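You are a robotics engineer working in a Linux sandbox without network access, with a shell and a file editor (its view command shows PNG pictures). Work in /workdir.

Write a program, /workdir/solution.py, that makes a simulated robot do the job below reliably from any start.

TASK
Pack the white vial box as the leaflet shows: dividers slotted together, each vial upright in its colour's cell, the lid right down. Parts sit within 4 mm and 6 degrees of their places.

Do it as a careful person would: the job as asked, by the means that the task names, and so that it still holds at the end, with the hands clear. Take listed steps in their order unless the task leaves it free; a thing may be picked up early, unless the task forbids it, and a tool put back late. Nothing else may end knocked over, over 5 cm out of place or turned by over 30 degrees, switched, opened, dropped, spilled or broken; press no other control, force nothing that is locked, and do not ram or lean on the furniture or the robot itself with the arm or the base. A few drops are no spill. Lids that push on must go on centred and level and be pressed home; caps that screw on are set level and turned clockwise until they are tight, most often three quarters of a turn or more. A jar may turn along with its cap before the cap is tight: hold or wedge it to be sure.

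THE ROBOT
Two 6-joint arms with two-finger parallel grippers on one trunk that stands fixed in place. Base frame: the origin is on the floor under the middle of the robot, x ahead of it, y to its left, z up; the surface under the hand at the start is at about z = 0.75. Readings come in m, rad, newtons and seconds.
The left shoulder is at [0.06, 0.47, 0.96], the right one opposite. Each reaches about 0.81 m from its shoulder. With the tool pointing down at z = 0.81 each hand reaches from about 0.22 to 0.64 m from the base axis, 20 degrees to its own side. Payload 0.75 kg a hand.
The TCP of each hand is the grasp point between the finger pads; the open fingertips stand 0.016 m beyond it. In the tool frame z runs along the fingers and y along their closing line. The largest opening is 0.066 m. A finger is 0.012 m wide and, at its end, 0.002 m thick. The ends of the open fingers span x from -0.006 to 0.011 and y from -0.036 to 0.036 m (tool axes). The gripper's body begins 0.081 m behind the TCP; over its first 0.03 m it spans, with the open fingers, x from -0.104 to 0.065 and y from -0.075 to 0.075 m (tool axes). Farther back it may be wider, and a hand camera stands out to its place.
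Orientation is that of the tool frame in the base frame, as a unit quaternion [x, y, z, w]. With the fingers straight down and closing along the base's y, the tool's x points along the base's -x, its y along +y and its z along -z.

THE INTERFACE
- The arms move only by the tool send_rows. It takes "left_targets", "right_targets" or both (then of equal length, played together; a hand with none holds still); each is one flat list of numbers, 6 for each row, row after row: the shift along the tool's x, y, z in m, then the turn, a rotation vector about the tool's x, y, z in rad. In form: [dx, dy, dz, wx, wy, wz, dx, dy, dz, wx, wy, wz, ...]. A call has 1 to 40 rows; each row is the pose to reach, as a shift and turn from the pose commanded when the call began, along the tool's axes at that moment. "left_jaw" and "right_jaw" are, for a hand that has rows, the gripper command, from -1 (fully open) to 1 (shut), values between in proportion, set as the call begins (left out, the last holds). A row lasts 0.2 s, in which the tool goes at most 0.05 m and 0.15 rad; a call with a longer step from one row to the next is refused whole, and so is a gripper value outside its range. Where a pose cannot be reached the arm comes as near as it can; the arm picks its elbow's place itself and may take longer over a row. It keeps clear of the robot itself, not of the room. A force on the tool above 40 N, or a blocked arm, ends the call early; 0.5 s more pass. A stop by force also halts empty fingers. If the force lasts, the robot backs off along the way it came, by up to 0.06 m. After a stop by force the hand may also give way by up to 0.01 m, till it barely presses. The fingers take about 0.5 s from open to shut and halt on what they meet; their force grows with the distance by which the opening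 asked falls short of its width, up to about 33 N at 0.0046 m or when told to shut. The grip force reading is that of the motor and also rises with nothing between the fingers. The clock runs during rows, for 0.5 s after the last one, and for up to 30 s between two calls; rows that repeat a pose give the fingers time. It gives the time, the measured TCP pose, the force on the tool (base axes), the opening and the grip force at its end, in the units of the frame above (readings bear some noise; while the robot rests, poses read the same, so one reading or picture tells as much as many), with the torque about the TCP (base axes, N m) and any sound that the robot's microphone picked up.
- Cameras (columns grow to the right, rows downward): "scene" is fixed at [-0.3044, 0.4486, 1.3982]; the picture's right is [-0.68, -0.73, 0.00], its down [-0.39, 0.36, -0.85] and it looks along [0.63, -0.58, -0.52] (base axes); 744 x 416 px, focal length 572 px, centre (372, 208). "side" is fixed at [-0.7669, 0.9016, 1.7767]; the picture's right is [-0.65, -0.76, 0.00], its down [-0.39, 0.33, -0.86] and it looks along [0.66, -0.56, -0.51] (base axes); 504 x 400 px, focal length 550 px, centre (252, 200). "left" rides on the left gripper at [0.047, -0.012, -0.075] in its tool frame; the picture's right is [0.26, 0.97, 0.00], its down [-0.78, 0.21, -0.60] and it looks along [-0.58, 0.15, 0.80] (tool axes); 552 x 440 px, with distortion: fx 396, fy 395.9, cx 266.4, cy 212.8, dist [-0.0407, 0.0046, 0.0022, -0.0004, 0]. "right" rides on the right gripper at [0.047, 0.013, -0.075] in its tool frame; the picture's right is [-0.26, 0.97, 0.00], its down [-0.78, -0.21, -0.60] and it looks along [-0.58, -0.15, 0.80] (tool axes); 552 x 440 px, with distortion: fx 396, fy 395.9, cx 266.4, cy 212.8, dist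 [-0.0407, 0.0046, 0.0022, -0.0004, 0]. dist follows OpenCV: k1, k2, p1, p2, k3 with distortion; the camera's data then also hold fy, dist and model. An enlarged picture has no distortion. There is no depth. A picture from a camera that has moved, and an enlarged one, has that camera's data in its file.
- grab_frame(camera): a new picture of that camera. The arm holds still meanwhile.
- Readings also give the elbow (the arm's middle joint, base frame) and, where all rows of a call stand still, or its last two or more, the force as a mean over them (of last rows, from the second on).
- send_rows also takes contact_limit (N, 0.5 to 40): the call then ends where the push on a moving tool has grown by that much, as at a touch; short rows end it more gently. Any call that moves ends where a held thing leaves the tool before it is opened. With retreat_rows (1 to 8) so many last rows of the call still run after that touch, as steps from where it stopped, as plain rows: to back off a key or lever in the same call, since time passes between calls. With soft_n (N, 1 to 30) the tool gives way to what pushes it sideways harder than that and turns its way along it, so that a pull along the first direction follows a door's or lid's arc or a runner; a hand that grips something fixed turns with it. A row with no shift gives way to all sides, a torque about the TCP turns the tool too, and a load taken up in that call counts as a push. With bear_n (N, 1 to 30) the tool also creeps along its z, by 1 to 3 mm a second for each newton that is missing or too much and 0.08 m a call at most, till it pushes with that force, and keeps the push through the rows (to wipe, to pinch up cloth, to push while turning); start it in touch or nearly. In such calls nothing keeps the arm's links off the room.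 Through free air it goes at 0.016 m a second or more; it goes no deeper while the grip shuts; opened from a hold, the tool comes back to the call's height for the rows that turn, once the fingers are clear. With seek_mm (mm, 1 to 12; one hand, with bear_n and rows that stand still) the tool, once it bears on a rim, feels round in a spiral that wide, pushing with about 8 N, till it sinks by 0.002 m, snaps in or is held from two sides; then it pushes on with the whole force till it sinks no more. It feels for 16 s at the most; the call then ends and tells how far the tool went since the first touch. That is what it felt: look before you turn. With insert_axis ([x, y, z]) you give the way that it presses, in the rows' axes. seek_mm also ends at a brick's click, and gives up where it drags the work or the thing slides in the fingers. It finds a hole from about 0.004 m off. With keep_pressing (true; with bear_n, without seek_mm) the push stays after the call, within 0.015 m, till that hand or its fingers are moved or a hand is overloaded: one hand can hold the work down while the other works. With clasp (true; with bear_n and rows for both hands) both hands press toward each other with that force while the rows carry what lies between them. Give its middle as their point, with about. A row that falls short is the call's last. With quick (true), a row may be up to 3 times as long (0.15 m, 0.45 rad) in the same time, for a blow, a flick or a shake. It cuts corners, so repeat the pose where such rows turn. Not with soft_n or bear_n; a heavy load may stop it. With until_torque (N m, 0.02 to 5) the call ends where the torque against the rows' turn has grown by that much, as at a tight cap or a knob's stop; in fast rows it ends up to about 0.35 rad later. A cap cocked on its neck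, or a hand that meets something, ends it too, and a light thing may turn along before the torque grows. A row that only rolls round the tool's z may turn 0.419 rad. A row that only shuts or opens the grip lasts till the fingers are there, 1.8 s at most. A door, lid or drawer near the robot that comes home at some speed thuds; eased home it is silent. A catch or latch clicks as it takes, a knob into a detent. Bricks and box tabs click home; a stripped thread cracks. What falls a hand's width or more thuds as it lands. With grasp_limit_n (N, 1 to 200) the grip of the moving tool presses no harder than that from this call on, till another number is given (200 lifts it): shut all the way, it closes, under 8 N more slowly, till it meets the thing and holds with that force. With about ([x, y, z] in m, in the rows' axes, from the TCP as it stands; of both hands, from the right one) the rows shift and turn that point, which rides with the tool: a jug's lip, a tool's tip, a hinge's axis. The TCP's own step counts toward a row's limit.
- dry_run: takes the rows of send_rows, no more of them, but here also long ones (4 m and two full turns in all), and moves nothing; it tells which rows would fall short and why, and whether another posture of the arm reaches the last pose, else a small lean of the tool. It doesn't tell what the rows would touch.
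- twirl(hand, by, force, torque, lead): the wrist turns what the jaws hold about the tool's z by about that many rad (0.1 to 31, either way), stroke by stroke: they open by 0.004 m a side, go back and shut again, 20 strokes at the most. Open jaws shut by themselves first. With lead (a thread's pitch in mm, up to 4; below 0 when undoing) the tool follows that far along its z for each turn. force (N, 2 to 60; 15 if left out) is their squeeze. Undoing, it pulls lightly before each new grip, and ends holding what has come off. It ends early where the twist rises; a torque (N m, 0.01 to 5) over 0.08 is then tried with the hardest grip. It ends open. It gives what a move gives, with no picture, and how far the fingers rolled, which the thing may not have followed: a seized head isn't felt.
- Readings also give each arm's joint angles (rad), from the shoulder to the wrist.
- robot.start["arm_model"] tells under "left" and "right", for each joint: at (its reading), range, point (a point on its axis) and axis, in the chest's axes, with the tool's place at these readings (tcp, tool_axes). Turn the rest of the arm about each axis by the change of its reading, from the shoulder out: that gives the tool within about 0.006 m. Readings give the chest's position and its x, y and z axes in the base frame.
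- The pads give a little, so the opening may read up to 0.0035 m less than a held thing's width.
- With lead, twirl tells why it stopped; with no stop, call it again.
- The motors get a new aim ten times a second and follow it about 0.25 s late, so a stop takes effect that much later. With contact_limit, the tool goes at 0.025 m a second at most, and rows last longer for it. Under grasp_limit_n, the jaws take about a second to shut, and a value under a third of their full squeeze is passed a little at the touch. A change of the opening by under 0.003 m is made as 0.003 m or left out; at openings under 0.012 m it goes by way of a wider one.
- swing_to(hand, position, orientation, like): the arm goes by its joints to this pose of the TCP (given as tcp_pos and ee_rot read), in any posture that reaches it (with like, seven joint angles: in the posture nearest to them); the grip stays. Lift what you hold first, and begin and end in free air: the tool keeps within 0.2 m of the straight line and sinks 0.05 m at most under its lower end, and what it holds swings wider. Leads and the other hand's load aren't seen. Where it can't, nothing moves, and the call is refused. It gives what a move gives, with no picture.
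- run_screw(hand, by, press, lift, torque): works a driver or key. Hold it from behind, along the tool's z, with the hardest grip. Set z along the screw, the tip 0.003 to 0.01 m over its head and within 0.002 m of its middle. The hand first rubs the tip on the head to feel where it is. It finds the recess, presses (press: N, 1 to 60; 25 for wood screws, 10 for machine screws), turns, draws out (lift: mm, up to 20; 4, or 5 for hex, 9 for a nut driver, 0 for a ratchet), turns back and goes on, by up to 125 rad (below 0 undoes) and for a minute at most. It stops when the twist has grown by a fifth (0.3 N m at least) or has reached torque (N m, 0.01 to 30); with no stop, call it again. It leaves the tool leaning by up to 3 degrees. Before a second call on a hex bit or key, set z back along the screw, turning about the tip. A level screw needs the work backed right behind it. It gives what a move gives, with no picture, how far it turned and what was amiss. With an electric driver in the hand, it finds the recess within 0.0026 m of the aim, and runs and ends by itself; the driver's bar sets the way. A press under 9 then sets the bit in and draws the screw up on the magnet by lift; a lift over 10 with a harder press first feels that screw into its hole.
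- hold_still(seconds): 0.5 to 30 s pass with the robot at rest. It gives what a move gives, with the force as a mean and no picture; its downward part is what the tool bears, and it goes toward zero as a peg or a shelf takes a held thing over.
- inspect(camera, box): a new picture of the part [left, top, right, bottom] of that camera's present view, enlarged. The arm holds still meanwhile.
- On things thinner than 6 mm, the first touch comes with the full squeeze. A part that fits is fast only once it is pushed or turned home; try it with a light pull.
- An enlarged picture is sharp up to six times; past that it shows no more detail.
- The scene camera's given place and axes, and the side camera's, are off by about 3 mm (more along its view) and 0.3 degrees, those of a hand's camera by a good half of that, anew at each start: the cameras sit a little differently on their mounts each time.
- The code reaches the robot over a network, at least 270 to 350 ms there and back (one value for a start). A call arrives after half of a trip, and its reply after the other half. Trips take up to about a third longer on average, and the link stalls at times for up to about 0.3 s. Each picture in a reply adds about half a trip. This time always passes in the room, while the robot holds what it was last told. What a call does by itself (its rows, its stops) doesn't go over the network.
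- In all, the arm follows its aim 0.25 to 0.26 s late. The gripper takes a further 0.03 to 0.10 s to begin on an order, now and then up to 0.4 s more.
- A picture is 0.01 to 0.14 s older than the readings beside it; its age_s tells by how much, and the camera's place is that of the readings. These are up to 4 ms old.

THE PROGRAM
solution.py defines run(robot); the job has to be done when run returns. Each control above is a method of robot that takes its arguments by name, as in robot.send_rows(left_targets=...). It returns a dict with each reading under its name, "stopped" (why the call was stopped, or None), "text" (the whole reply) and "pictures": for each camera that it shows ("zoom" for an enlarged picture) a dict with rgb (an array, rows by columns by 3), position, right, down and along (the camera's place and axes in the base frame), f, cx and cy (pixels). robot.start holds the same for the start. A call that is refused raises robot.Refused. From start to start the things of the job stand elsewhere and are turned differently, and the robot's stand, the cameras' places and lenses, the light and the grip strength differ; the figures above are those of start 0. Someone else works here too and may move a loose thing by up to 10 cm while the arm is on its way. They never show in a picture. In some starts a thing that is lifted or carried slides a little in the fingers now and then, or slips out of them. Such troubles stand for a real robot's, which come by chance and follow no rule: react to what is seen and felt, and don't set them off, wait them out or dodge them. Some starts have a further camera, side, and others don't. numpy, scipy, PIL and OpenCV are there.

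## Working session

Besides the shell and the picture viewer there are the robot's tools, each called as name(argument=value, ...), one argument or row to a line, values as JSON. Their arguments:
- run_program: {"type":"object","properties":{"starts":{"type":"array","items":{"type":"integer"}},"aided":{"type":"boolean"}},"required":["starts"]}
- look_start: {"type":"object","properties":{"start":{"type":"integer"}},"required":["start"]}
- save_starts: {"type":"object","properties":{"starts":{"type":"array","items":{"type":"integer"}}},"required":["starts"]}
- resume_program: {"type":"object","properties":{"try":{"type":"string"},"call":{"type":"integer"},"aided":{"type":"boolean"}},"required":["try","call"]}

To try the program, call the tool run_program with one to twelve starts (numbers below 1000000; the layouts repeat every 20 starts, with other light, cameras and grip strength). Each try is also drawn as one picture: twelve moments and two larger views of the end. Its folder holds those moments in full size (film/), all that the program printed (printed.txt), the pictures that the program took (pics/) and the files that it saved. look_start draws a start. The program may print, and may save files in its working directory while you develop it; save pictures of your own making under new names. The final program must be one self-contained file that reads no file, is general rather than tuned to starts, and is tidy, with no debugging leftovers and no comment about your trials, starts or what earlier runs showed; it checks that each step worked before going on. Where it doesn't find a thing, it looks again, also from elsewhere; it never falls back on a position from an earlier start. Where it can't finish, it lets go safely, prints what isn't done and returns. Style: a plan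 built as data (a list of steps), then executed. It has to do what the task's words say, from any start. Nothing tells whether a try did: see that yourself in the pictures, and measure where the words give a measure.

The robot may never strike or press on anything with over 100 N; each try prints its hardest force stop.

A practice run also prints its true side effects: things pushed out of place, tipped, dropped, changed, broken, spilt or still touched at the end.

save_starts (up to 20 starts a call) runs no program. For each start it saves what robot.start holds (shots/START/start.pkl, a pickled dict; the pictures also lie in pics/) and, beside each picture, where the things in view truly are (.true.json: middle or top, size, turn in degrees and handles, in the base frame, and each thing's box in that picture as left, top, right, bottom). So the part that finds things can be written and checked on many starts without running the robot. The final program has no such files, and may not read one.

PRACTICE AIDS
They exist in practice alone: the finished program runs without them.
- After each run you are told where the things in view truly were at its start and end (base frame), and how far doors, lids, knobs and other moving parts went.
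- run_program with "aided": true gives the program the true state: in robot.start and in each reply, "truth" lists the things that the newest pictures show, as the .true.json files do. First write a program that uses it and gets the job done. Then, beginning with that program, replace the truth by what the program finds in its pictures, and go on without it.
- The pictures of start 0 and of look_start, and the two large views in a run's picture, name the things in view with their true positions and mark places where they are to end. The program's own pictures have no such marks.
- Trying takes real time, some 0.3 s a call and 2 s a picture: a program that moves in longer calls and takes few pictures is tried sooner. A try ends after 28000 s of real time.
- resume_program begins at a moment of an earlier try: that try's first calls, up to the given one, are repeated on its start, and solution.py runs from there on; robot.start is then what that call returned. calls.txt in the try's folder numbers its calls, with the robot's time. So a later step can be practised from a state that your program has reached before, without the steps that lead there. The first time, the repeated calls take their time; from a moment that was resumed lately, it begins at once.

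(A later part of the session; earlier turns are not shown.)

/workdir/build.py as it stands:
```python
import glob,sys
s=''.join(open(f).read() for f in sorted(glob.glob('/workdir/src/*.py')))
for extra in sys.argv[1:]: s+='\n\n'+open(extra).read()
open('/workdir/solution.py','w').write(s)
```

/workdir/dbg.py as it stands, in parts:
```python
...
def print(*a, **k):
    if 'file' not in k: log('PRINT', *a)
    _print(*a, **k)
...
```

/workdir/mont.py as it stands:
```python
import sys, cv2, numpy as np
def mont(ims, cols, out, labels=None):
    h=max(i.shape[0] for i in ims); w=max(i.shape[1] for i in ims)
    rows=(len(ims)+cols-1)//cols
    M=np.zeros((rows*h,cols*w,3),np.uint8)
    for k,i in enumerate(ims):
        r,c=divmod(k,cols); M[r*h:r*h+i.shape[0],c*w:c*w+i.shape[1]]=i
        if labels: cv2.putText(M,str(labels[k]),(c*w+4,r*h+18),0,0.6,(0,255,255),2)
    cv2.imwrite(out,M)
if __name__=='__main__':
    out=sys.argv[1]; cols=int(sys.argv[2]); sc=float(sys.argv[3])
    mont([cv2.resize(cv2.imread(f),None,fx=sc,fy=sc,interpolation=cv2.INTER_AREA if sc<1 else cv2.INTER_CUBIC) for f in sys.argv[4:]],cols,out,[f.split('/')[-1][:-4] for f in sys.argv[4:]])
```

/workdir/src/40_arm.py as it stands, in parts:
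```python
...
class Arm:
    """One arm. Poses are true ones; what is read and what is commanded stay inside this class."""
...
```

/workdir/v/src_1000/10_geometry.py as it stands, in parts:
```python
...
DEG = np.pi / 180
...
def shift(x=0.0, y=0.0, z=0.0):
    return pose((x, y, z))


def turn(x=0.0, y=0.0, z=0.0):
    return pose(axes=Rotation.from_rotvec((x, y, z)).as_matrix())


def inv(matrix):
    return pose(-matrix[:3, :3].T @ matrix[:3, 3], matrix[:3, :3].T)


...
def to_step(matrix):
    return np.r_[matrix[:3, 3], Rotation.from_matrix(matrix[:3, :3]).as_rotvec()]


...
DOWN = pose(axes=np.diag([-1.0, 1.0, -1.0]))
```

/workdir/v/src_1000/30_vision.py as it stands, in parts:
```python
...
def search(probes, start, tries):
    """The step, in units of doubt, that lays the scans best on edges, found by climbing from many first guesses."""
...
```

```bash
cd /workdir; ls runs/032_start0 | grep -v "^o[0-9]"; for s in 0 17; do awk '/==== lid/{f=1} f' runs/032_start$s/log.txt | grep -v "^.............     " | head -52 | cut -c1-140; echo; done
```

```text
calls.txt
film
film.png
log.txt
pics
printed.txt
solution.py
[613  1038] ==== lid
[614  1041]   move r [ 401. -314.  866.] lean 1 miss [-1.3  0.2 -1.8] [-0.3  0.1 -0.5] gap 65.8
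[616  1042]   o63 r lid  [-2.1  1.5  0.6  0.3  0.6 -0.3] ev 0.65 weak 0.68 n [112  35   0]
[617  1045]   move r [ 407. -319.  840.] lean 0 miss [-1.  -0.7 -0.7] [ 0.  -0.2  0.2] gap 65.8
[618  1046]   glide z 67.0 miss [0.  0.8 0.1] rot [-0.1 -0.2 -0. ] F [2.9 0.3 2.5]
[619  1048]   glide z 59.4 miss [ 0.8 -0.4  0.7] rot [-0.  -0.3 -0.1] F [0.5 0.3 2. ]
[620  1050]   move r [ 407. -319.  840.] lean 0 miss [-0.2  0.2  0. ] [0.1 0.  0.2] gap 65.8
[621  1051]   glide z 67.3 miss [-0.1 -0.4 -0.1] rot [-0.1  0.2  0.2] F [ 0.3 -0.2  2.8]
[622  1053]   glide z 59.7 miss [-0.1  0.2  0.5] rot [-0.1  0.2  0.1] F [0.7 0.2 2.7]
[623  1054]   glide z 49.9 miss [ 0.   0.3 -0.7] rot [-0.1  0.1  0.1] F [1.3 0.1 2.2]
[624  1056]   glide z 40.7 miss [-0.1  0.3  0.5] rot [-0.1  0.1  0.1] F [0.8 1.2 2.8]
[625  1058]   grip r 0 -> 60.9 12.7
[626  1060]   move r [ 400. -316.  831.] lean 1 miss [1.5 0.3 0.8] [ 0.2  0.  -0. ] gap 60.9
[627  1061]   move r [ 399. -317.  900.] lean 0 miss [1.4 0.  0.2] [-0.1 -0.1  0.1] gap 60.9
[628  1064]   move r [ 260. -219.  900.] lean 0 miss [ 0.5 -0.  -2.4] [-0.4  0.1 -0.1] gap 60.9
[630  1065]   o64 r lid HELD [-0.5 -0.   0.3  0.1 -0.1 -0.1] ev 0.66 weak 0.68 n [127  35   0]
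[630  1065]   o64 r box  [ 0.4  0.7  0.1 -0.  -0.   0.1] ev 0.60 weak 0.68 n [28 45  6]
[630  1065]   o64 r long  [ 0. -0. -0.  0.  0. -0.] ev 0.11 weak 0.13 n [2 1 0]
[630  1065]   o64 r short  [0. 0. 0. 0. 0. 0.] ev 0.00 weak 0.00 n [0 0 0]
[630  1065]   o64 r short  [-0.   0.   0.  -0.   0.  -0.1] ev 0.17 weak 0.00 n [4 0 0]
[630  1065]   o64 r short  [0. 0. 0. 0. 0. 0.] ev 0.00 weak 0.00 n [0 0 0]
[631  1068]   move r [ 353. -110.  908.] lean 0 miss [1.2 2.5 0.3] [ 0.2 -0.3  0.1] gap 60.9
[632  1069]   move r [ 358. -112.  897.] lean 0 miss [ 0.3 -0.4 -0.6] [-0.1  0.   0. ] gap 60.9
[633  1071]   glide z 91.1 miss [ 0.3 -0.8  0.1] rot [-0.1  0.  -0.1] F [1.3 0.8 1.3]
[634  1072]   glide z 83.5 miss [0.5 0.7 0.7] rot [ 0.   0.  -0.1] F [-0.8  0.8  2.1]
[635  1074]   move r [ 358. -112.  897.] lean 0 miss [ 0.8 -0.7 -0.6] [-0.1  0.1  0. ] gap 60.9
[636  1076]   glide z 91.8 miss [-1.3  0.3 -0.6] rot [-0.1  0.1 -0.1] F [0.7 0.8 2.5]
[637  1078]   glide z 82.9 miss [ 0.5 -0.3  1.3] rot [-0.1  0.1 -0.1] F [1.2 1.4 1.7]
[638  1079]   glide z 73.7 miss [ 0.4  0.  -1.6] rot [-0.2  0.1 -0.2] F [0.8 1.1 1.9]
[639  1081]   glide z 61.0 miss [-0.3 -1.   0.1] rot [-0.2  0.1 -0.2] F [0.1 1.3 0.4]
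[640  1082]   glide z 48.6 miss [0.7 0.5 0.5] rot [-0.2  0.1 -0.2] F [1.1 1.2 1.7]
[641  1084]   glide z 40.6 miss [ 0.1 -0.2  0.5] rot [-0.2  0.1 -0.2] F [-0.1  1.1  2.2]
[642  1085]   glide z 35.8 miss [-0.  -0.2 -0.7] rot [-0.2  0.1 -0.2] F [1.3 1.9 2. ]
[643  1086]   grip r 66.0 -> 66.1 0.2
[644  1088]   move r [ 353. -110.  862.] lean 0 miss [1.4 0.4 1.2] [ 0.1 -0.2  0. ] gap 66.1
[645  1090]   move r [ 353. -110.  877.] lean 0 miss [1.1 1.2 0.3] [0.3 0.1 0.1] gap 0.0
[646  1092]   glide z 110.8 miss [ -2.5  -2.9 -11.9] rot [-0.9  0.7  0.1] F [-3.  -4.1 -0.3]
[647  1093]   move r [ 356. -107.  896.] lean 1 miss [0.4 0.7 1.2] [ 0.1 -0.2  0. ] gap 0.0
[649  1098]   grip r 66.0 -> 65.8 0.1
[651  1100]   o65 r box  [-0.6  1.  -0.3 -0.1 -0.   0.6] ev 0.16 weak 0.11 n [ 9 44 11]
[651  1100]   o65 r lid  [-0.   0.1 -0.6  0.6  0.3 -0.1] ev 0.21 weak 0.14 n [122  83  16]
[651  1100] PRINT lid: the lid is not where it was
[652  1102]   grip l 39.8 -> 39.9 0.0
[652  1102] SEARCH find_lid
[663  1132]   grip l 66.0 -> 65.8 0.1
[686  1161]      box None [ 355.5 -111.7  749.9] -65 0.16
[686  1161]      stand None [339.6 138.4 750. ] 89 0.59
[686  1161]      holder None [ 310.3 -345.8  751.2] -88 0.75
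[686  1161]      lid None [357.3 -97.3 757.3] 115 0.35
[686  1161]      long None [ 355.9 -111.7  753. ] -65 0.11
[686  1161]      short None [343.9 -87.4 752.9] 25 0.0
[686  1161]      short None [ 367.1 -136.3  753.1] 25 0.17

[679  1112] ==== lid
[681  1119]   move r [ 478. -362.  866.] lean 5 miss [0.8 1.3 0.6] [-0.2  0.1  0.2] gap 66.0
[683  1120]   o67 r lid  [-0.4 -1.4 -0.8 -0.1  0.4 -0.5] ev 0.70 weak 0.66 n [112  35   0]
[684  1123]   move r [ 477. -365.  836.] lean 5 miss [-1.3 -1.  -0.1] [ 0.2  0.1 -0.1] gap 66.0
[685  1124]   glide z 64.2 miss [ 0.3  0.6 -0.4] rot [ 0.1  0.  -0.1] F [1.2 0.3 2.3]
[686  1126]   glide z 55.2 miss [-0.2  0.9  1.6] rot [ 0.2  0.2 -0. ] F [1.1 0.4 2.5]
[687  1128]   move r [ 477. -365.  836.] lean 5 miss [0.9 0.7 0.1] [ 0.2 -0.1  0. ] gap 66.0
[688  1129]   glide z 64.1 miss [-0.6 -0.4 -0.3] rot [0.1 0.  0. ] F [1.3 0.2 1.9]
[689  1131]   glide z 55.3 miss [0.1 0.4 1.5] rot [ 0.1  0.  -0. ] F [1.3 0.3 2.1]
[690  1132]   glide z 47.0 miss [-0.9  0.5 -1.1] rot [ 0.3 -0.1 -0.1] F [ 1.1 -0.3  2.7]
[691  1134]   glide z 37.6 miss [0.1 0.6 0.4] rot [ 0.2 -0.1 -0.1] F [ 0.8 -0.4  2.4]
[692  1136]   grip r 0 -> 60.8 14.7
[693  1137]   move r [ 470. -360.  828.] lean 5 miss [0.5 0.5 1.8] [-0.2  0.3 -0.3] gap 60.8
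[694  1139]   move r [ 470. -360.  903.] lean 6 miss [0.9 0.5 1.7] [0.1 0.3 0. ] gap 60.8
[697  1151]   move r [ 227. -162.  900.] lean 0 miss [1.2 0.6 2.9] [-0.  -0.4 -0.1] gap 60.8
[699  1153]   o68 r lid HELD [ 0.1 -0.   0.1  0.  -0.2  0.2] ev 0.63 weak 0.66 n [125  35   0]
[699  1153]   o68 r box  [ 0.7  0.3  0.1 -0.  -0.1 -0. ] ev 0.57 weak 0.60 n [31 42  6]
[699  1153]   o68 r long  [-0.  0. -0. -0. -0. -0.] ev 0.09 weak 0.00 n [2 0 0]
[699  1153]   o68 r short  [0. 0. 0. 0. 0. 0.] ev 0.00 weak 0.00 n [0 0 0]
[699  1153]   o68 r short  [ 0. -0.  0.  0. -0. -0.] ev 0.17 weak 0.00 n [4 0 0]
[699  1153]   o68 r short  [0. 0. 0. 0. 0. 0.] ev 0.00 weak 0.00 n [0 0 0]
[700  1156]   move r [353. -94. 909.] lean 1 miss [0.8 3.4 0.1] [-0.  -0.2 -0.1] gap 60.8
[701  1157]   move r [358. -96. 898.] lean 1 miss [ 1.   0.6 -1.3] [-0.   0.1  0.1] gap 60.8
[702  1158]   glide z 90.3 miss [-0.5 -1.2  0.8] rot [-0.   0.1  0.2] F [0.4 0.  2. ]
[703  1160]   glide z 83.9 miss [-0.3  1.2  0.2] rot [-0.  -0.1  0.2] F [0.1 0.3 1.2]
[704  1162]   move r [358. -96. 898.] lean 1 miss [ 1.4  0.5 -0.2] [ 0.1 -0.1  0.2] gap 60.8
[705  1163]   glide z 90.6 miss [-1.3  0.2  0.5] rot [ 0.1 -0.1  0.2] F [0.2 0.4 2. ]
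[706  1165]   glide z 84.0 miss [ 0.6 -0.7  0.1] rot [ 0.1 -0.1  0.3] F [0.5 0.  1.3]
[707  1167]   glide z 72.6 miss [ 0.7 -0.8 -0.5] rot [0.  0.  0.2] F [0.7 1.1 2. ]
[708  1168]   glide z 60.9 miss [ 0.8 -0.7  0.1] rot [ 0.1 -0.   0.3] F [0.  0.6 2.3]
[709  1170]   glide z 49.3 miss [ 0.1 -1.2 -0.2] rot [0.3 0.1 0.3] F [0.1 1.  3.2]
[710  1171]   glide z 41.8 miss [ 0.5  0.1 -0.7] rot [0.1 0.4 0.4] F [-1.2  1.9  1.7]
[711  1172]   glide z 38.0 miss [ 0.6 -0.3 -2.9] rot [0.1 0.4 0.4] F [-0.5 -0.1  7.4]
[712  1174]   grip r 66.0 -> 66.0 0.1
[713  1176]   move r [353. -95. 861.] lean 0 miss [0.8 1.1 1.6] [ 0.4 -0.3 -0.1] gap 66.0
[714  1177]   move r [352. -96. 866.] lean 1 miss [0.9 0.8 1.3] [-0.  -0.2 -0. ] gap 66.0
[715  1178]   move r [353. -94. 879.] lean 0 miss [-0.4  1.8  1.7] [ 0.  -0.1 -0.2] gap 0.0
[716  1179]   glide z 111.6 miss [ -3.8  -2.1 -10.5] rot [-0.9  0.8 -0.2] F [ 1.8  1.5 -0.2]
[717  1181]   move r [357. -92. 897.] lean 1 miss [-0.   1.5  0.7] [ 0.2 -0.1 -0.1] gap 0.0
[719  1186]   grip r 66.0 -> 65.8 0.1
[721  1188]   o69 r box  [-1.2  1.4  0.  -0.2 -0.  -1.1] ev 0.26 weak 0.26 n [27 42 12]
[721  1188]   o69 r lid  [ 0.1 -0.7 -0.1  0.6  0.1  0. ] ev 0.21 weak 0.14 n [158  72  24]
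[721  1188] PRINT lid: the lid is not where it was
[722  1190]   grip l 40.0 -> 39.8 0.0
[722  1190] SEARCH find_lid
[733  1220]   grip l 66.0 -> 65.8 0.1
[756  1249]      box None [354.5 -96.3 750.1] -87 0.26
[756  1249]      stand None [385.3 186.9 750. ] 90 0.62
[756  1249]      holder None [ 351.8 -298.7  750.7] -104 0.71
[756  1249]      lid None [353.1 -94.1 758.4] 93 0.36
[756  1249]      long None [354.6 -96.5 753.2] 93 0.09
[756  1249]      short None [354.5 -96.2 753.2] 3 0.0
```

```bash
cd /workdir && python3 mont.py v/a.png 3 1.1 runs/032_start0/o65.jpg runs/032_start17/o69.jpg runs/032_start0/o64.jpg; awk '/==== lid/{f=1} f' runs/032_start11/log.txt | grep -v "^.............     " | head -72 | cut -c1-140
```

```text
[907  1540] ==== lid
[908  1544]   move r [ 536. -194.  866.] lean 21 miss [-0.4  0.9  2. ] [-0.1 -0.1 -0.3] gap 66.0
[910  1545]   o88 r lid  [-4.2  0.9 -0.5  0.2  0.  -0.2] ev 0.67 weak 0.69 n [122  35   0]
[911  1548]   move r [ 556. -185.  838.] lean 21 miss [-0.8  0.1 -0.9] [0.  0.4 0.3] gap 66.0
[912  1549]   glide z 66.5 miss [-0.2  0.7 -1. ] rot [0.1 0.4 0.5] F [1.3 0.6 1.5]
[913  1551]   glide z 58.4 miss [-0.5 -0.9  0.1] rot [0.2 0.4 0.5] F [ 0.  -0.1  1.1]
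[914  1553]   move r [ 556. -185.  838.] lean 21 miss [-0.2 -0.8 -2.1] [-0.1  0.3  0.4] gap 66.0
[915  1554]   glide z 65.6 miss [-0.9  1.4 -0.1] rot [-0.   0.3  0.2] F [ 2.2 -0.2  1.8]
[916  1556]   glide z 57.6 miss [-0.1  0.   0.9] rot [-0.   0.3  0.4] F [-0.8  0.5  2.1]
[917  1558]   glide z 49.0 miss [ 0.4  0.3 -1.5] rot [0.2 0.2 0.1] F [1.5 0.7 2.1]
[918  1560]   glide z 38.8 miss [ 0.  -0.4  0.7] rot [0.1 0.3 0.1] F [1.5 1.6 2.3]
[919  1561]   grip r 0 -> 60.7 16.1
[920  1563]   move r [ 550. -180.  829.] lean 22 miss [ 0.4 -0.4  1.7] [ 0.1 -0.1  0.3] gap 60.7
[921  1565]   move r [ 549. -180.  903.] lean 21 miss [2.  1.2 1.7] [ 0.  -0.   0.1] gap 60.7
[922  1568]   move r [216.   7. 899.] lean 25 miss [-0.2  2.7  2.5] [ 0.2 -0.2  0.1] gap 60.7
[924  1570]   o89 r lid HELD [ 0.4 -0.2  0.2 -0.2 -0.4 -0.3] ev 0.65 weak 0.63 n [122  54   0]
[924  1570]   o89 r box  [0. 0. 0. 0. 0. 0.] ev 0.00 weak 0.00 n [0 0 0]
[924  1570]   o89 r long  [0. 0. 0. 0. 0. 0.] ev 0.00 weak 0.00 n [0 0 0]
[924  1570]   o89 r short  [0. 0. 0. 0. 0. 0.] ev 0.00 weak 0.00 n [0 0 0]
[924  1570]   o89 r short  [0. 0. 0. 0. 0. 0.] ev 0.00 weak 0.00 n [0 0 0]
[924  1570]   o89 r short  [0. 0. 0. 0. 0. 0.] ev 0.00 weak 0.00 n [0 0 0]
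[926  1572]   o90 r lid HELD [ 0.1 -0.  -0.  -0.1  0.1 -0. ] ev 0.68 weak 0.65 n [116  54   0]
[926  1572]   o90 r box  [0. 0. 0. 0. 0. 0.] ev 0.00 weak 0.00 n [0 0 0]
[926  1572]   o90 r long  [0. 0. 0. 0. 0. 0.] ev 0.00 weak 0.00 n [0 0 0]
[926  1572]   o90 r short  [0. 0. 0. 0. 0. 0.] ev 0.00 weak 0.00 n [0 0 0]
[926  1572]   o90 r short  [0. 0. 0. 0. 0. 0.] ev 0.00 weak 0.00 n [0 0 0]
[926  1572]   o90 r short  [0. 0. 0. 0. 0. 0.] ev 0.00 weak 0.00 n [0 0 0]
[928  1574]   o91 r lid HELD [ 0.1 -0.1 -0.  -0.  -0.  -0. ] ev 0.66 weak 0.64 n [122  54   0]
[928  1574]   o91 r box  [0. 0. 0. 0. 0. 0.] ev 0.00 weak 0.00 n [0 0 0]
[928  1574]   o91 r long  [0. 0. 0. 0. 0. 0.] ev 0.00 weak 0.00 n [0 0 0]
[928  1574]   o91 r short  [0. 0. 0. 0. 0. 0.] ev 0.00 weak 0.00 n [0 0 0]
[928  1574]   o91 r short  [0. 0. 0. 0. 0. 0.] ev 0.00 weak 0.00 n [0 0 0]
[928  1574]   o91 r short  [0. 0. 0. 0. 0. 0.] ev 0.00 weak 0.00 n [0 0 0]
[928  1574] PRINT lid: the box is not where it was
[929  1576]   grip l 39.7 -> 39.6 0.0
[929  1576] SEARCH find_box
[930  1580]   move r [ 300. -340.  950.] lean 0 miss [-2.5  1.5 -1.6] [-0.2  0.7 -0.3] gap 60.7
[932  1584]   grip l 66.0 -> 65.8 0.0
[940  1593]      box None [294.7 -52.4 749.4] -92 0.0
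[940  1593]      stand None [444.8 241.5 750. ] 90 0.67
[940  1593]      holder None [ 424.7 -248.6  750.9] -97 0.71
[940  1593]      lid None [ 294.5 -356.2  905.5] 59 0.66
[940  1593]      long None [294.5 -52.1 752.5] 88 0.0
[940  1593]      short None [294.6 -52.5 752.6] 180 0.0
[940  1593]      short None [293.8 -78.7 752.4] 178 0.0
[940  1593]      short None [295.5 -25.1 752.6] 178 0.0
[940  1593]      vial red [309.5 -12.3 752.5] 133 0.6
[940  1593]      vial blue [280.  -92.4 752.5] 43 0.62
[940  1593]      vial blue [306.9 -93.3 752.6] 43 0.65
[940  1593]      vial red [282.5 -11.4 752.4] 133 0.55
[940  1593]      vial yellow [308.7 -39.3 752.5] -47 0.61
[940  1593]      vial green [280.8 -65.4 752.5] 43 0.62
[940  1593]      vial green [307.8 -66.3 752.6] 43 0.62
[940  1593]      vial yellow [281.7 -38.4 752.5] 43 0.64
[941  1604]   move l [300. 340. 950.] lean 0 miss [ 0.9  1.1 -4.3] [ 0.5  0.4 -0.1] gap 65.8
[942  1607]   move r [216.   7. 899.] lean 24 miss [3.  2.9 3.3] [-0.  -0.1 -0.1] gap 60.7
[944  1609]   o92 r lid HELD [-0. -0.  0. -0. -0.  0.] ev 0.66 weak 0.64 n [122  54   0]
[944  1609]   o92 r box  [0. 0. 0. 0. 0. 0.] ev 0.00 weak 0.00 n [0 0 0]
[944  1609]   o92 r long  [0. 0. 0. 0. 0. 0.] ev 0.00 weak 0.00 n [0 0 0]
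[944  1609]   o92 r short  [0. 0. 0. 0. 0. 0.] ev 0.00 weak 0.00 n [0 0 0]
[944  1609]   o92 r short  [0. 0. 0. 0. 0. 0.] ev 0.00 weak 0.00 n [0 0 0]
[944  1609]   o92 r short  [0. 0. 0. 0. 0. 0.] ev 0.00 weak 0.00 n [0 0 0]
[946  1611]   o93 r lid HELD [-0.1  0.   0.1 -0.  -0.   0. ] ev 0.65 weak 0.54 n [116  54   0]
[946  1611]   o93 r box  [0. 0. 0. 0. 0. 0.] ev 0.00 weak 0.00 n [0 0 0]
[946  1611]   o93 r long  [0. 0. 0. 0. 0. 0.] ev 0.00 weak 0.00 n [0 0 0]
[946  1611]   o93 r short  [0. 0. 0. 0. 0. 0.] ev 0.00 weak 0.00 n [0 0 0]
[946  1611]   o93 r short  [0. 0. 0. 0. 0. 0.] ev 0.00 weak 0.00 n [0 0 0]
[946  1611]   o93 r short  [0. 0. 0. 0. 0. 0.] ev 0.00 weak 0.00 n [0 0 0]
[948  1613]   o94 r lid HELD [ 0.  0. -0.  0. -0. -0.] ev 0.66 weak 0.63 n [122  54   0]
[948  1613]   o94 r box  [0. 0. 0. 0. 0. 0.] ev 0.00 weak 0.00 n [0 0 0]
[948  1613]   o94 r long  [0. 0. 0. 0. 0. 0.] ev 0.00 weak 0.00 n [0 0 0]
[948  1613]   o94 r short  [0. 0. 0. 0. 0. 0.] ev 0.00 weak 0.00 n [0 0 0]
```

View /workdir/v/a.png

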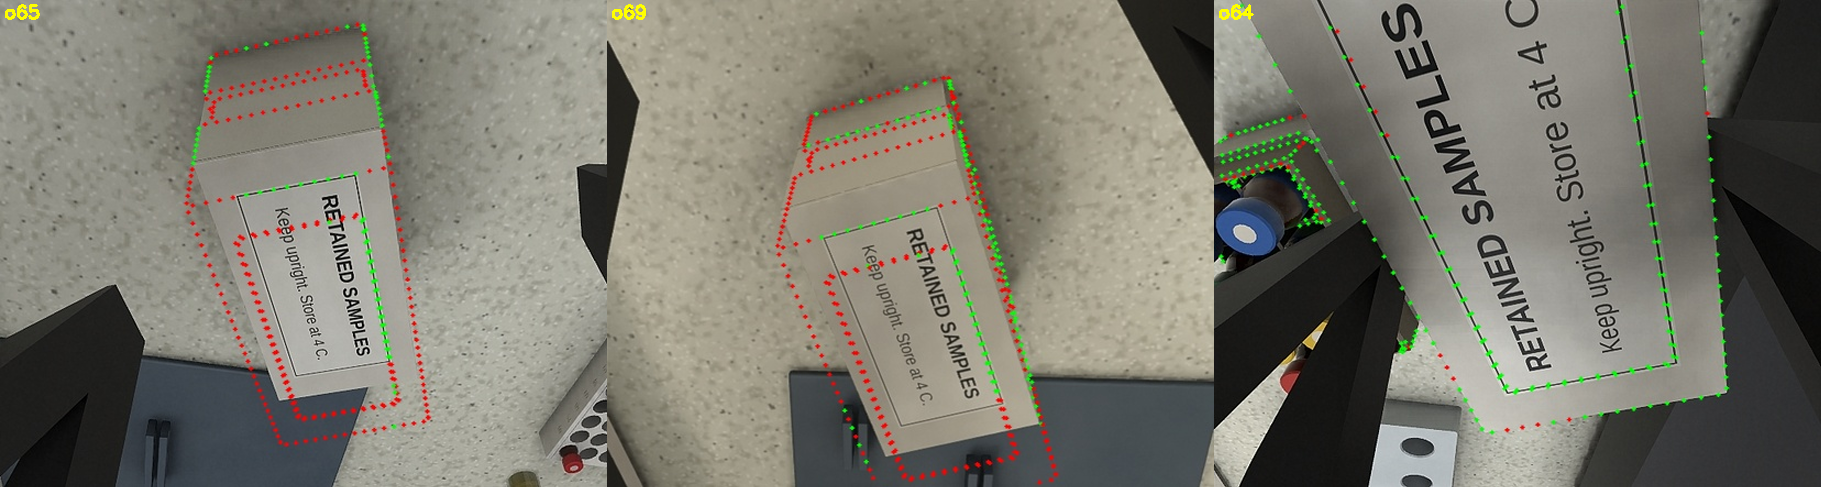

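```bash
cd /workdir && awk '/==== draw/{f=1} /==== short divider 3/{f=0} f' runs/032_start11/log.txt | grep -v "^.............     " | grep -v "r short  \[\|r long  \[" | cut -c1-130 | awk 'NR<=62 || /short divider 2/{p=1} NR==63{p=0} p' | head -100
```

```text
[ 50    94] ==== draw the box near
[ 51   105]   move l [300. 340. 950.] lean 0 miss [ 1.6  2.  -5. ] [0.5 0.4 0. ] gap 66.0
[ 52   108]   move r [471. -76. 863.] lean 24 miss [-0.3  0.7 -3.1] [0.2 0.3 0.5] gap 66.0
[ 54   110]   o01 r box  [ 0.4  0.6  0.9  0.2  0.1 -0.2] ev 0.69 weak 0.66 n [131  81   2]
[ 55   112]   move r [479. -53. 837.] lean 24 miss [-0.7 -0.3 -2.6] [ 0.3 -0.2  0.5] gap 66.0
[ 56   114]   glide z 68.1 miss [-1.3 -0.8 -1.3] rot [ 0.3 -0.2  0.6] F [1.2 0.6 2.5]
[ 57   116]   glide z 59.5 miss [1.5 0.5 0.3] rot [ 0.2 -0.3  0.7] F [2.  1.7 1.3]
[ 58   118]   move r [479. -53. 837.] lean 24 miss [ 0.  -2.2 -2.1] [ 0.4 -0.2  0.2] gap 66.0
[ 59   119]   glide z 67.9 miss [-0.2  1.4 -1.1] rot [ 0.4 -0.2  0.3] F [0.7 1.3 2.7]
[ 60   121]   glide z 60.0 miss [ 0.6 -0.7 -0.2] rot [ 0.4 -0.3  0.6] F [1.9 0.5 1.7]
[ 61   123]   glide z 48.3 miss [ 1.3 -0.7  1. ] rot [ 0.1 -0.3  0.7] F [1.  1.3 2.6]
[ 62   124]   glide z 39.9 miss [ 2.2 -0.1  1.9] rot [-0.2  0.1  0.7] F [-4.1 -2.7  1.2]
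[ 63   126]   grip r 0 -> 55.0 9.5
[ 65   133]   move r [301. -90. 805.] lean 24 miss [ 0.8 -1.1 -0.7] [ 0.1 -0.2  0.2] gap 55.0
[ 66   135]   move r [301. -90. 798.] lean 24 miss [ 1.1 -0.6 -2.6] [-0.1 -0.3  0.2] gap 55.0
[ 67   137]   grip r 66.0 -> 66.0 0.1
[ 68   139]   move r [300. -91. 828.] lean 24 miss [-0.1  0.2 -1.3] [ 0.2 -0.   0. ] gap 66.0
[ 69   140]   move r [300. -91. 865.] lean 24 miss [-1.2 -0.5 -3.2] [ 0.3 -0.1 -0.2] gap 66.0
[ 71   142]   o02 r box  [ 0.2  0.5  0.2  0.3 -0.1 -1.5] ev 0.79 weak 0.81 n [203  66   0]
[ 71   142] ==== long divider
[ 72   144]   move r [ 427. -188.  866.] lean 0 miss [ 2.2 -0.8  0.2] [-0.1  0.1 -0. ] gap 66.0
[ 74   146]   o03 r holder  [ 1.4  0.2  1.1  0.3  0.3 -0.2] ev 0.61 weak 0.61 n [97 27  0]
[ 75   148]   move r [ 433. -193.  839.] lean 0 miss [-0.6 -1.8 -1.2] [ 0.2 -0.1  0.1] gap 13.9
[ 76   150]   glide z 66.4 miss [-1.1  0.1 -0.1] rot [0.2 0.  0.1] F [1.  0.1 3. ]
[ 77   152]   glide z 57.8 miss [2.5 0.4 1.5] rot [-0.1  0.1  0.4] F [1.4 0.4 2.2]
[ 78   154]   move r [ 433. -193.  839.] lean 0 miss [-0.1 -0.9 -0.8] [ 0.  -0.2  0.1] gap 13.9
[ 79   155]   glide z 66.9 miss [ 0.2 -0.  -0.6] rot [ 0.1 -0.3  0.2] F [ 1.3 -0.2  1.9]
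[ 80   157]   glide z 58.0 miss [0.8 0.2 1.3] rot [-0.1 -0.3  0.3] F [ 0.3 -0.3  1.3]
[ 81   158]   glide z 50.2 miss [ 1.  -0.1  0.7] rot [-0.2 -0.2  0.4] F [-1.6  0.6  1.5]
[ 82   160]   glide z 46.4 miss [ 0.1 -0.7 -1. ] rot [-0.2 -0.3  0.3] F [0.5 1.5 1.9]
[ 83   161]   grip r 0 -> 0.9 32.9
[ 84   163]   move r [ 427. -189.  836.] lean 0 miss [ 1.  -1.4  0.4] [-0.1  0.  -0.1] gap 0.9
[ 85   165]   move r [ 426. -188.  905.] lean 0 miss [ 1.5 -3.2 -1.3] [ 0.1 -0.   0.1] gap 0.9
[ 87   172]   move r [299. -87. 905.] lean 0 miss [-1.   0.4 -0.2] [-0.  -0.1 -0.1] gap 0.9
[ 89   174]   o04 r long HELD [ 0.8  0.1  0.6  0.1 -0.7  0. ] ev 0.49 weak 0.54 n [ 7 10 26]
[ 89   174]   o04 r box  [-0.6 -0.9  0.2  0.  -0.   0.2] ev 0.71 weak 0.66 n [131  61   8]
[ 90   176]   move r [295. -83. 879.] lean 3 miss [-2.4 -0.1 -0.6] [-0.1  0.3 -0.2] gap 0.9
[ 91   178]   glide z 65.8 miss [ 1.1 -0.1  0.4] rot [-0.   0.3 -0.2] F [1.  0.9 2.4]
[ 92   179]   glide z 60.1 miss [ 1.5 -0.3 -0.9] rot [-0.   0.3 -0. ] F [0.7 1.  3.1]
[ 93   181]   move r [295. -83. 879.] lean 3 miss [-0.9 -1.9 -1. ] [-0.   0.1 -0.2] gap 0.9
[ 94   182]   glide z 65.4 miss [0.1 0.6 0.7] rot [ 0.   0.  -0.1] F [0.1 1.5 1.8]
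[ 95   184]   glide z 59.0 miss [-0.4  0.1  0.2] rot [ 0.  0. -0.] F [0.7 0.9 2.4]
[ 96   186]   glide z 45.8 miss [ 2.1  0.6 -0.7] rot [0.1 0.3 0.2] F [1.  0.5 3.8]
[ 97   188]   move r [299. -90. 850.] lean 1 miss [ 0.3 -2.4 -4.1] [-0.2  0.3  0.5] gap 0.9
[ 99   190]   o05 r box  [-4.9  0.5 -0.2 -0.1 -0.  -0.1] ev 0.49 weak 0.42 n [70 80 19]
[100   192]   move r [300. -85. 841.] lean 1 miss [ 0.9 -0.5  1.8] [-0.1 -0.3  0.2] gap 0.9
[101   194]   glide z 33.2 miss [ 0.7 -1.5 -3.2] rot [-0.1 -0.   0.3] F [-2.9 -4.9  0.4]
[102   195]   glide z 31.3 miss [-1.9 -5.4 -9.3] rot [-0.5  0.9  0.2] F [-0.7 -1.1 10.3]
[102   195] PRINT long divider: the divider sticks 27 mm above its place
[103   197]   move r [301. -80. 905.] lean 1 miss [3.9 0.  3.2] [ 0.2 -0.2  0.3] gap 0.9
[104   198]   move r [300. -85. 905.] lean 1 miss [-2.1 -0.7 -0.3] [-0.1  0.7 -0.2] gap 0.9
[106   200]   o06 r long HELD [ 1.8 -0.   1.6  0.  -2.4 -0. ] ev 0.31 weak 0.28 n [ 7 10 25]
[106   200]   o06 r box  [-0.2 -1.2 -0.  -0.   0.  -0.2] ev 0.10 weak 0.11 n [131  58   8]
[108   202]   o07 r long HELD [ 0.1 -0.   0.  -0.  -0.1 -0. ] ev 0.43 weak 0.39 n [ 7  4 12]
[108   202]   o07 r box  [-2.5  2.2 -0.1 -0.1  0.1 -0.3] ev 0.43 weak 0.37 n [112  67   4]
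[110   204]   o08 r long HELD [ 0.1  0.   0.1  0.  -0.1  0.1] ev 0.53 weak 0.54 n [ 7 10 25]
[110   204]   o08 r box  [-5.2 -0.2  0.1  0.  -0.1 -0.1] ev 0.47 weak 0.30 n [114  79  11]
[110   204] PRINT long divider: the box is not where it was
[110   204] SEARCH find_box
[111   208]   move r [ 300. -340.  950.] lean 0 miss [-1.   0.7 -2.5] [-0.3  0.6 -0.3] gap 0.9
[120   220]      box None [307.9 -32.9 750. ] -96 0.47
[120   220]      stand None [444.8 241.5 750. ] 90 0.67
[215   381] ==== short divider 2
[216   386]   move r [ 343. -314.  866.] lean 0 miss [ 0.2  1.1 -1.1] [-0.2  0.4  0.2] gap 66.0
[218   388]   o20 r holder  [ 0.4 -1.   0.4 -0.  -0.1  0.3] ev 0.65 weak 0.70 n [63 10  0]
[219   390]   move r [ 349. -317.  838.] lean 0 miss [1.4 0.6 2.2] [-0.2 -0.1  0.4] gap 13.4
[220   392]   glide z 65.7 miss [-0.8 -0.2 -0.2] rot [-0.4 -0.   0.6] F [1.1 0.3 2.1]
[221   393]   glide z 58.7 miss [-0.2 -0.7 -0.2] rot [-0.2  0.   0.7] F [0.5 0.4 2.7]
[222   395]   glide z 51.1 miss [-0.5 -0.9 -1.1] rot [-0.2  0.   0.6] F [1.4 1.7 1.4]
[223   396]   glide z 44.2 miss [0.2 0.5 0.3] rot [-0.1  0.2  0.6] F [0.5 0.6 2.9]
[224   398]   grip r 0 -> 0.9 32.6
[225   400]   move r [ 342. -315.  834.] lean 0 miss [ 1.1  0.7 -2.1] [-0.3 -0.   0.2] gap 0.9
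[226   402]   move r [ 340. -316.  904.] lean 0 miss [ 1.7  0.4 -0.5] [-0.2  0.1  0.2] gap 0.9
[227   405]   move r [314. -31. 904.] lean 0 miss [3.1 0.8 0.7] [-0.2  0.1  0.1] gap 0.9
[229   407]   o21 r short HELD [-0.7  0.1  0.2  0.3  0.4  0. ] ev 0.55 weak 0.57 n [ 8  7 21]
[229   407]   o21 r box  [ 0.3 -0.1  0.1  0.3 -0.2 -0. ] ev 0.75 weak 0.76 n [95 84  5]
[230   410]   move r [313. -31. 882.] lean 9 miss [ 0.3 -0.3 -2.8] [-0.4  0.1  0.4] gap 0.9
[231   412]   glide z 64.8 miss [-0.8  0.8  1.1] rot [-0.4  0.1  0.4] F [1.8 0.8 3.5]
[232   413]   glide z 58.9 miss [0.4 0.3 0. ] rot [-0.6  0.2  0.6] F [0.9 1.8 2.8]
[233   414]   glide z 44.6 miss [-0.2 -1.1  0.3] rot [-0.6  0.1  0.6] F [0.9 1.8 2.2]
[234   418]   move r [310. -30. 849.] lean 0 miss [ 0.3  2.6 -0.5] [-0.  -0.2 -0.1] gap 0.9
[236   420]   o22 r box  [-1.9  0.6 -0.   0.   0.   2.3] ev 0.71 weak 0.72 n [113  50   7]
[237   422]   move r [310. -28. 840.] lean 0 miss [ 0.3 -0.2 -0.3] [ 0.1 -0.1 -0.4] gap 0.9
[238   424]   glide z 34.2 miss [-1.  -2.5 -4.2] rot [-0.3 -0.3 -0.1] F [-1.3 -1.3  1.8]
[238   424] PRINT short divider 2: the divider sticks 30 mm above its place
[239   425]   move r [311. -26. 904.] lean 0 miss [0.2 0.2 3. ] [0.1 0.  0.3] gap 0.9
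[240   427]   move r [310. -28. 904.] lean 0 miss [-2.3  1.1 -0.5] [-0.2  0.1  0. ] gap 0.9
[242   428]   o23 r short HELD [ 0.5 -0.   0.3 -0.  -0.6  0.1] ev 0.56 weak 0.47 n [ 8  7 21]
[242   428]   o23 r box  [-2.  -0.3  0.2  0.3 -0.2  0.3] ev 0.72 weak 0.72 n [121  82   6]
[243   431]   move r [309. -27. 882.] lean 9 miss [-0.2 -0.3 -0.6] [-0.3 -0.   0.3] gap 0.9
[244   433]   glide z 67.0 miss [-0.3 -1.2 -1. ] rot [-0.3 -0.1  0.4] F [0.7 0.6 2.9]
[245   434]   glide z 59.2 miss [ 0.7  0.  -0.2] rot [-0.4 -0.   0.5] F [0.8 1.3 2.1]
[246   436]   glide z 45.2 miss [-1.2  1.7 -0.3] rot [-0.4 -0.1  0.5] F [0.9 0.7 1.4]
[247   440]   move r [308. -26. 849.] lean 0 miss [ 0.6  0.6 -0.4] [ 0.1 -0.1 -0. ] gap 0.9
[249   441]   o24 r box  [-1.3  0.  -0.  -0.   0.   1.3] ev 0.70 weak 0.74 n [113  48   7]
[250   444]   move r [307. -24. 840.] lean 0 miss [-0.7  0.2 -1.1] [-0.2 -0.1 -0. ] gap 0.9
[251   445]   glide z 31.1 miss [-0.1 -0.1 -1. ] rot [-0.2 -0.   0. ] F [1.1 0.4 1.7]
[252   446]   glide z 21.1 miss [0.7 0.2 1.1] rot [-0.3 -0.   0.1] F [1.6 1.5 2.6]
[253   448]   glide z 13.0 miss [ 0.9 -0.1  0.2] rot [-0.3  0.   0.3] F [-0.2  1.3  3.3]
[254   449]   glide z 4.9 miss [ 1.  -0.7 -0.8] rot [-0.3  0.2  0.5] F [0.5 0.6 1.4]
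```

```bash
cd /workdir && awk '/==== green vial 1/{f=1} f' runs/032_start19/log.txt | grep -v "^.............     [^v]" | head -75 | cut -c1-130
```

```text
[412   695] ==== green vial 1
[413   698]   move r [305. -94. 866.] lean 0 miss [-0.3  0.1 -0.3] [-0.1  0.1 -0.4] gap 65.7
[415   700]   o41 r lying  [ 2.3 -1.6  0.3  0.   0.1  1. ] ev 0.35 weak 0.28 n [19 15 12]
[417   702]   o42 r lying  [ 4.3 -1.6 -0.7  0.  -0.   0.9] ev 0.33 weak 0.12 n [18  5  3]
[419   704]   o43 r lying  [ 2.2  0.1  0.3 -0.   0.2 -0.2] ev 0.32 weak 0.30 n [21 10  7]
[419   704] PRINT green vial 1: the green vial is not where it was
[420   706]   grip l 39.7 -> 39.9 0.1
[420   706] SEARCH find_vials
[429   723]      box None [ 368.8 -103.4  750.5] -83 0.63
[429   723]      stand None [342.2 138.8 750. ] 89 0.69
[429   723]      holder None [ 314.9 -336.3  749.8] -96 0.63
[429   723]      lid None [ 421.4 -299.9  752.7] 96 0.53
[429   723]      long None [ 368.8 -103.3  753.7] -83 0.42
[429   723]      short None [ 372.1 -130.4  753.7] 7 0.42
[429   723]      short None [ 368.8 -104.   753.8] 7 0.18
[429   723]      short None [365.4 -76.8 753.6] 7 0.27
[429   723]      vial green [346.4 252.3 750. ] 0 0.0
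[429   723]      vial red [377.1 -61.5 753.7] -38 0.49
[429   723]      vial yellow [380.5 -88.3 753.6] -38 0.49
[429   723]      vial blue [374.9 115.  754. ] 0 0.0
[429   723]      vial blue [310.9 165.  754. ] 0 0.0
[429   723]      vial red [350.3 -64.9 753.7] -38 0.51
[429   723]      vial yellow [353.7 -91.7 753.6] -38 0.5
[429   723]      lying green [296.1 -96.2 749.8] 8 0.37
[430   728]   move r [300. -96. 866.] lean 0 miss [-0.2 -0.8 -0.4] [-0.1  0.   0.3] gap 65.7
[432   730]   o44 r lying  [-0.1 -0.4  0.3 -0.  -0.2  0.2] ev 0.50 weak 0.48 n [21 23 18]
[433   733]   move r [306. -95. 805.] lean 0 miss [-1.7  1.   0.3] [-0.1 -0.3  0.1] gap 39.7
[434   734]   glide z 33.0 miss [ 0.5 -0.9 -1. ] rot [-0.1 -0.3  0.2] F [2.1 1.3 2.6]
[435   736]   glide z 24.7 miss [-0.1  0.4  0.3] rot [-0.1 -0.3  0.2] F [0.5 0.4 2.5]
[436   738]   glide z 13.9 miss [-0.3  0.4 -0.3] rot [-0.1 -0.1  0.2] F [ 1.2 -0.6  2. ]
[437   739]   glide z 5.2 miss [-0.5 -0.2 -0.1] rot [-0.  -0.1  0.1] F [-0.3  0.2  1.8]
[438   740]   grip r 0 -> 20.6 32.5
[439   742]   move r [300. -96. 795.] lean 0 miss [ 0.3 -0.4  1.1] [-0.2 -0.  -0.2] gap 20.6
[440   744]   move r [299. -96. 870.] lean 0 miss [ 0.1 -0.3  1.5] [ 0.   0.1 -0. ] gap 20.6
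[441   750]   move r [256. -28. 870.] lean 0 miss [ 0.  -0.6 -0.2] [-0.1 -0.   0.3] gap 20.6
[443   751]   o45 r lying HELD [ 0.1 -0.1  0.6  0.   0.8 -0.2] ev 0.56 weak 0.64 n [19 25 17]
[444   754]   move r [263. -26. 806.] lean 1 miss [-1.1 -0.5 -0.5] [ 0.2  0.1 -0.1] gap 20.6
[445   756]   glide z 29.0 miss [ 0.3 -0.1  0. ] rot [ 0.1  0.  -0.1] F [1.5 0.6 2. ]
[446   757]   glide z 20.9 miss [-0.3  0.1  1.1] rot [ 0.2  0.1 -0.1] F [0.5 0.5 0.8]
[447   759]   glide z 12.9 miss [-0.   0.9 -0.9] rot [ 0.2  0.1 -0.2] F [0.7 0.7 1.6]
[448   761]   glide z 3.3 miss [0.5 0.8 0.7] rot [ 0.1  0.2 -0.1] F [ 0.6 -0.1  2. ]
[449   762]   glide z 1.4 miss [ 0.5  0.9 -2.4] rot [ 0.1  0.2 -0.1] F [-2.7 -6.8  6.2]
[450   763]   grip r 33.4 -> 33.6 0.1
[451   765]   move r [256. -27. 798.] lean 1 miss [0.1 0.4 0.7] [0.1 0.1 0. ] gap 33.6
[452   767]   move r [256. -27. 866.] lean 1 miss [0.1 0.7 0.8] [0.  0.2 0.1] gap 33.6
[454   777]   move r [ 249. -129.  863.] lean 45 miss [-1.7 -0.9 -2.4] [-0.3  0.4 -0.1] gap 65.5
[456   779]   o46 r lying  [ 2.2  0.5  0.6 -0.  -0.5 -0.1] ev 0.60 weak 0.68 n [26 20 20]
[457   783]   move r [264. -34. 806.] lean 45 miss [-1.9  0.3 -1.2] [-0.2  0.2 -0.1] gap 39.7
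[458   785]   glide z 35.1 miss [ 0.3 -1.1 -0. ] rot [-0.4 -0.   0.1] F [0.5 1.1 1.9]
[459   786]   glide z 30.1 miss [-1.3 -0.7 -2.1] rot [-0.3  0.1 -0. ] F [1.2 0.2 2.9]
[460   788]   glide z 30.0 miss [ -1.1  -0.7 -13.4] rot [-0.3  0.1 -0. ] F [ 1.  -0.1  2.6]
[460   788] PRINT green vial 1: the fingers came down on the green vial or on something beside it
[461   789]   grip l 47.9 -> 47.9 0.1
[462   791]   grip r 47.7 -> 47.7 0.1
[463   793]   move r [255. -38. 867.] lean 44 miss [ -2.5  -3.9 -16.5] [-0.4  0.2  0.1] gap 47.7
[464   797]   move r [256. -23. 866.] lean 0 miss [  1.2  -3.5 -15.5] [0.1 0.4 0.2] gap 65.5
[466   798]   o47 r lying  [-2.2 -0.8  0.1 -0.  -0.1  0.2] ev 0.59 weak 0.69 n [25 12 10]
[467   802]   move r [262. -20. 805.] lean 1 miss [ -0.3  -3.9 -15.3] [-0.2  0.  -0. ] gap 39.7
[468   804]   glide z 32.3 miss [-0.7  0.5  0.4] rot [-0.3  0.  -0.1] F [ 0.5 -0.2  1.2]
[469   805]   glide z 25.8 miss [-0.6  0.4 -0.1] rot [-0.3  0.  -0.1] F [1.3 0.2 2. ]
[470   807]   glide z 15.5 miss [-0.7  0.3 -1.3] rot [-0.3  0.  -0.1] F [0.6 0.2 2.4]
[471   808]   glide z 4.9 miss [-0.5  0.5  0.8] rot [-0.3  0.  -0.1] F [ 1.  -0.1  2.3]
[472   810]   grip r 0 -> 20.6 32.9
[473   812]   move r [255. -21. 795.] lean 1 miss [ -0.7  -3.5 -11.7] [-0.  -0.4 -0.1] gap 20.6
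[474   813]   move r [255. -18. 869.] lean 1 miss [ -1.1  -3.  -13.1] [ 0.1 -0.3 -0. ] gap 20.6
[475   814]   move r [256. -21. 869.] lean 0 miss [  0.1  -3.2 -14.3] [-0.  -0.2  0. ] gap 20.6
[477   816]   o48 r lying HELD [-0.7  0.   0.1 -0.   0.3 -0.1] ev 0.51 weak 0.52 n [17 20 15]
[478   819]   move r [263. -20. 805.] lean 0 miss [ -0.1  -2.9 -15.2] [-0.1  0.3 -0.2] gap 20.6
[479   821]   glide z 29.2 miss [-0.9  0.8 -0.2] rot [-0.1  0.2 -0.2] F [ 1.2 -0.2  2.3]
[480   823]   glide z 21.1 miss [ 0.1 -0.2  0.9] rot [ 0.1  0.2 -0.2] F [-0.8 -1.5  1.6]
[481   825]   glide z 12.9 miss [ 0.2 -0.5 -0.9] rot [-0.   0.3 -0.2] F [1.2 0.1 1.7]
[482   826]   glide z 4.3 miss [-0.2 -0.9 -0.3] rot [-0.   0.3 -0.2] F [0.8 1.1 1.9]
[483   828]   glide z 1.1 miss [-0.1 -1.1 -2.1] rot [-0.1  0.4 -0.2] F [0.7 2.5 8. ]
[484   829]   grip r 33.4 -> 33.6 0.0
[485   831]   move r [256. -22. 797.] lean 0 miss [ -0.6  -3.4 -13.5] [0.  0.  0.1] gap 33.6
```

```bash
cd /workdir && cat > solution.py <<'E'
import numpy as np
from scipy.spatial.transform import Rotation as R
def run(robot):
    print(robot.start['text'][:900]); print([k for k in robot.start if k!='pictures'], robot.start.get('stopped'))
    r=robot.dry_run(right_targets=[0,0,0.01,0,0,0]); print(r['text'], [k for k in r])
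    r=robot.grab_frame(camera='side') if 'side' in robot.start.get('pictures',{}) else robot.grab_frame(camera='scene')
E
```

```text
(no output)
```

resume_program(
  try="032_start19",
  call=460,
)

```text
start 19: the program ran to its end; ended at 789 s after 2 calls; force stops 0; side effects: none; picture: runs/033_start19/film.png
truly, at the start (base frame, m): white vial box middle [0.375, -0.097, 0.778], turned -80.0 degrees; long card divider middle [0.308, -0.313, 0.78], turned -95.0 degrees; short card divider middle [0.247, -0.261, 0.78], turned -95.0 degrees; short card divider middle [0.241, -0.327, 0.78], turned -95.0 degrees; short card divider middle [0.235, -0.392, 0.78], turned -95.0 degrees; white box lid middle [0.426, -0.298, 0.78], turned 97.0 degrees; red sealed vial middle [0.372, 0.165, 0.793], turned -90.0 degrees; red sealed vial middle [0.308, 0.115, 0.793], turned -90.0 degrees; yellow sealed vial middle [0.308, 0.215, 0.793], turned -90.0 degrees; yellow sealed vial middle [0.372, 0.065, 0.793], turned -90.0 degrees; green sealed vial middle [0.301, -0.094, 0.761], turned 98.0 degrees; green sealed vial middle [0.345, 0.252, 0.789], turned -84.0 degrees; blue sealed vial middle [0.372, 0.115, 0.793], turned -90.0 degrees; blue sealed vial middle [0.308, 0.165, 0.793], turned -90.0 degrees; vial stand middle [0.34, 0.14, 0.761], turned -90.0 degrees; headspace cap middle [0.555, -0.31, 0.821], turned -90.0 degrees
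truly, at the end (base frame, m): white vial box middle [0.367, -0.102, 0.778], turned -82.0 degrees; long card divider middle [0.367, -0.102, 0.778], turned -82.0 degrees; short card divider middle [0.371, -0.129, 0.778], turned -172.0 degrees; short card divider middle [0.367, -0.102, 0.778], turned 8.0 degrees; short card divider middle [0.363, -0.075, 0.778], turned 8.0 degrees; white box lid middle [0.426, -0.297, 0.779], turned 97.0 degrees; red sealed vial middle [0.349, -0.063, 0.792], turned -110.0 degrees; red sealed vial middle [0.375, -0.06, 0.792], turned -146.0 degrees; yellow sealed vial middle [0.352, -0.09, 0.792], turned -148.0 degrees; yellow sealed vial middle [0.379, -0.086, 0.792], turned -109.0 degrees; green sealed vial middle [0.254, -0.023, 0.761], turned -3.0 degrees; green sealed vial middle [0.345, 0.252, 0.789], turned -84.0 degrees; blue sealed vial middle [0.372, 0.115, 0.793], turned -90.0 degrees; blue sealed vial middle [0.308, 0.165, 0.793], turned -90.0 degrees; vial stand middle [0.34, 0.14, 0.761], turned -90.0 degrees; divider holder middle [0.316, -0.334, 0.759], turned -95.0 degrees
time_s: 787.8
left_tcp_pos: [0.29, 0.3426, 0.9517]
left_ee_rot: [0.473, 0.881, -0.018, 0.001]
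left_ft_force: [0.6, 0.0, 0.1]
left_wrist_torque: [0.01, 0.01, -0.01]
left_finger_gap: 0.0399
left_grasp_force: 0.1
left_joint angles: [0.478, -0.244, 0.0, 2.206, 0.038, 1.18, -0.524]
left_elbow: [0.047, 0.4769, 1.265]
right_tcp_pos: [0.2513, -0.0364, 0.7907]
right_ee_rot: [-0.619, 0.69, 0.263, 0.268]
right_ft_force: [0.8, 0.1, 2.3]
right_wrist_torque: [-0.09, 0.01, -0.03]
right_finger_gap: 0.0397
right_grasp_force: 0.0
right_joint angles: [1.018, 0.504, 0.0, 2.114, 2.051, 0.377, -2.403]
right_elbow: [0.164, -0.302, 1.1942]
right hand out of reach, approached as far as the arm can: row 2 (row 2: the arm would meet the robot's body; short by 0.006 m and 0.0 rad)
right joints allow a turn about the tool's z of: [2.269, 0.0]
chest position: [0.0, -0.0, 0.9601]
chest axes: [[1.0, 0.0, 0.0], [0.0, 1.
['stopped', 'text', 'time_s', 'left_tcp_pos', 'left_ee_rot', 'left_ft_force', 'left_wrist_torque', 'left_finger_gap', 'left_grasp_force', 'left_joint angles', 'left_elbow', 'right_tcp_pos', 'right_ee_rot', 'right_ft_force', 'right_wrist_torque', 'right_finger_gap', 'right_grasp_force', 'right_joint angles', 'right_elbow', 'right hand out of reach, approached as far as the arm can', "right joints allow a turn about the tool's z of", 'chest position', 'chest axes', 'arm_model'] None
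right hand would fall short: row 1 (row 1: the arm would meet the robot's body; short by 0.01 m and 0.0 rad; no clear posture reaches the last pose from here; it does with the tool turned by [-0.262, 0.017, 0.0] rad about the base axes) ['stopped', 'text', 'right hand would fall short', 'pictures']
```

```bash
cd /workdir && cat > x6.py <<'E'
def run(robot):
    import re
    a=Arm(robot,'right')
    def test(*goals):
        rows=[to_step(inv(a.aim)@g) for g in goals]
        t=robot.dry_run(right_targets=np.ravel(rows).tolist())['text']
        m=re.search(r'row (\d+): ([^;]*); short by ([\d.]+)',t); return m.groups() if m else 'ok'
    for y in (-0.05,-0.2,-0.35):
      for yaw in (0,90,180):
        for x in (0.19,0.22,0.25):
            g=lambda z: shift(x,y,z)@turn(z=yaw*DEG)@DOWN
            print(y,yaw,x,test(shift(0.3,-.2,1.0)@turn(z=yaw*DEG*.5)@DOWN,g(0.98),g(0.74)))
E
python3 build.py x6.py
```

```text
(no output)
```

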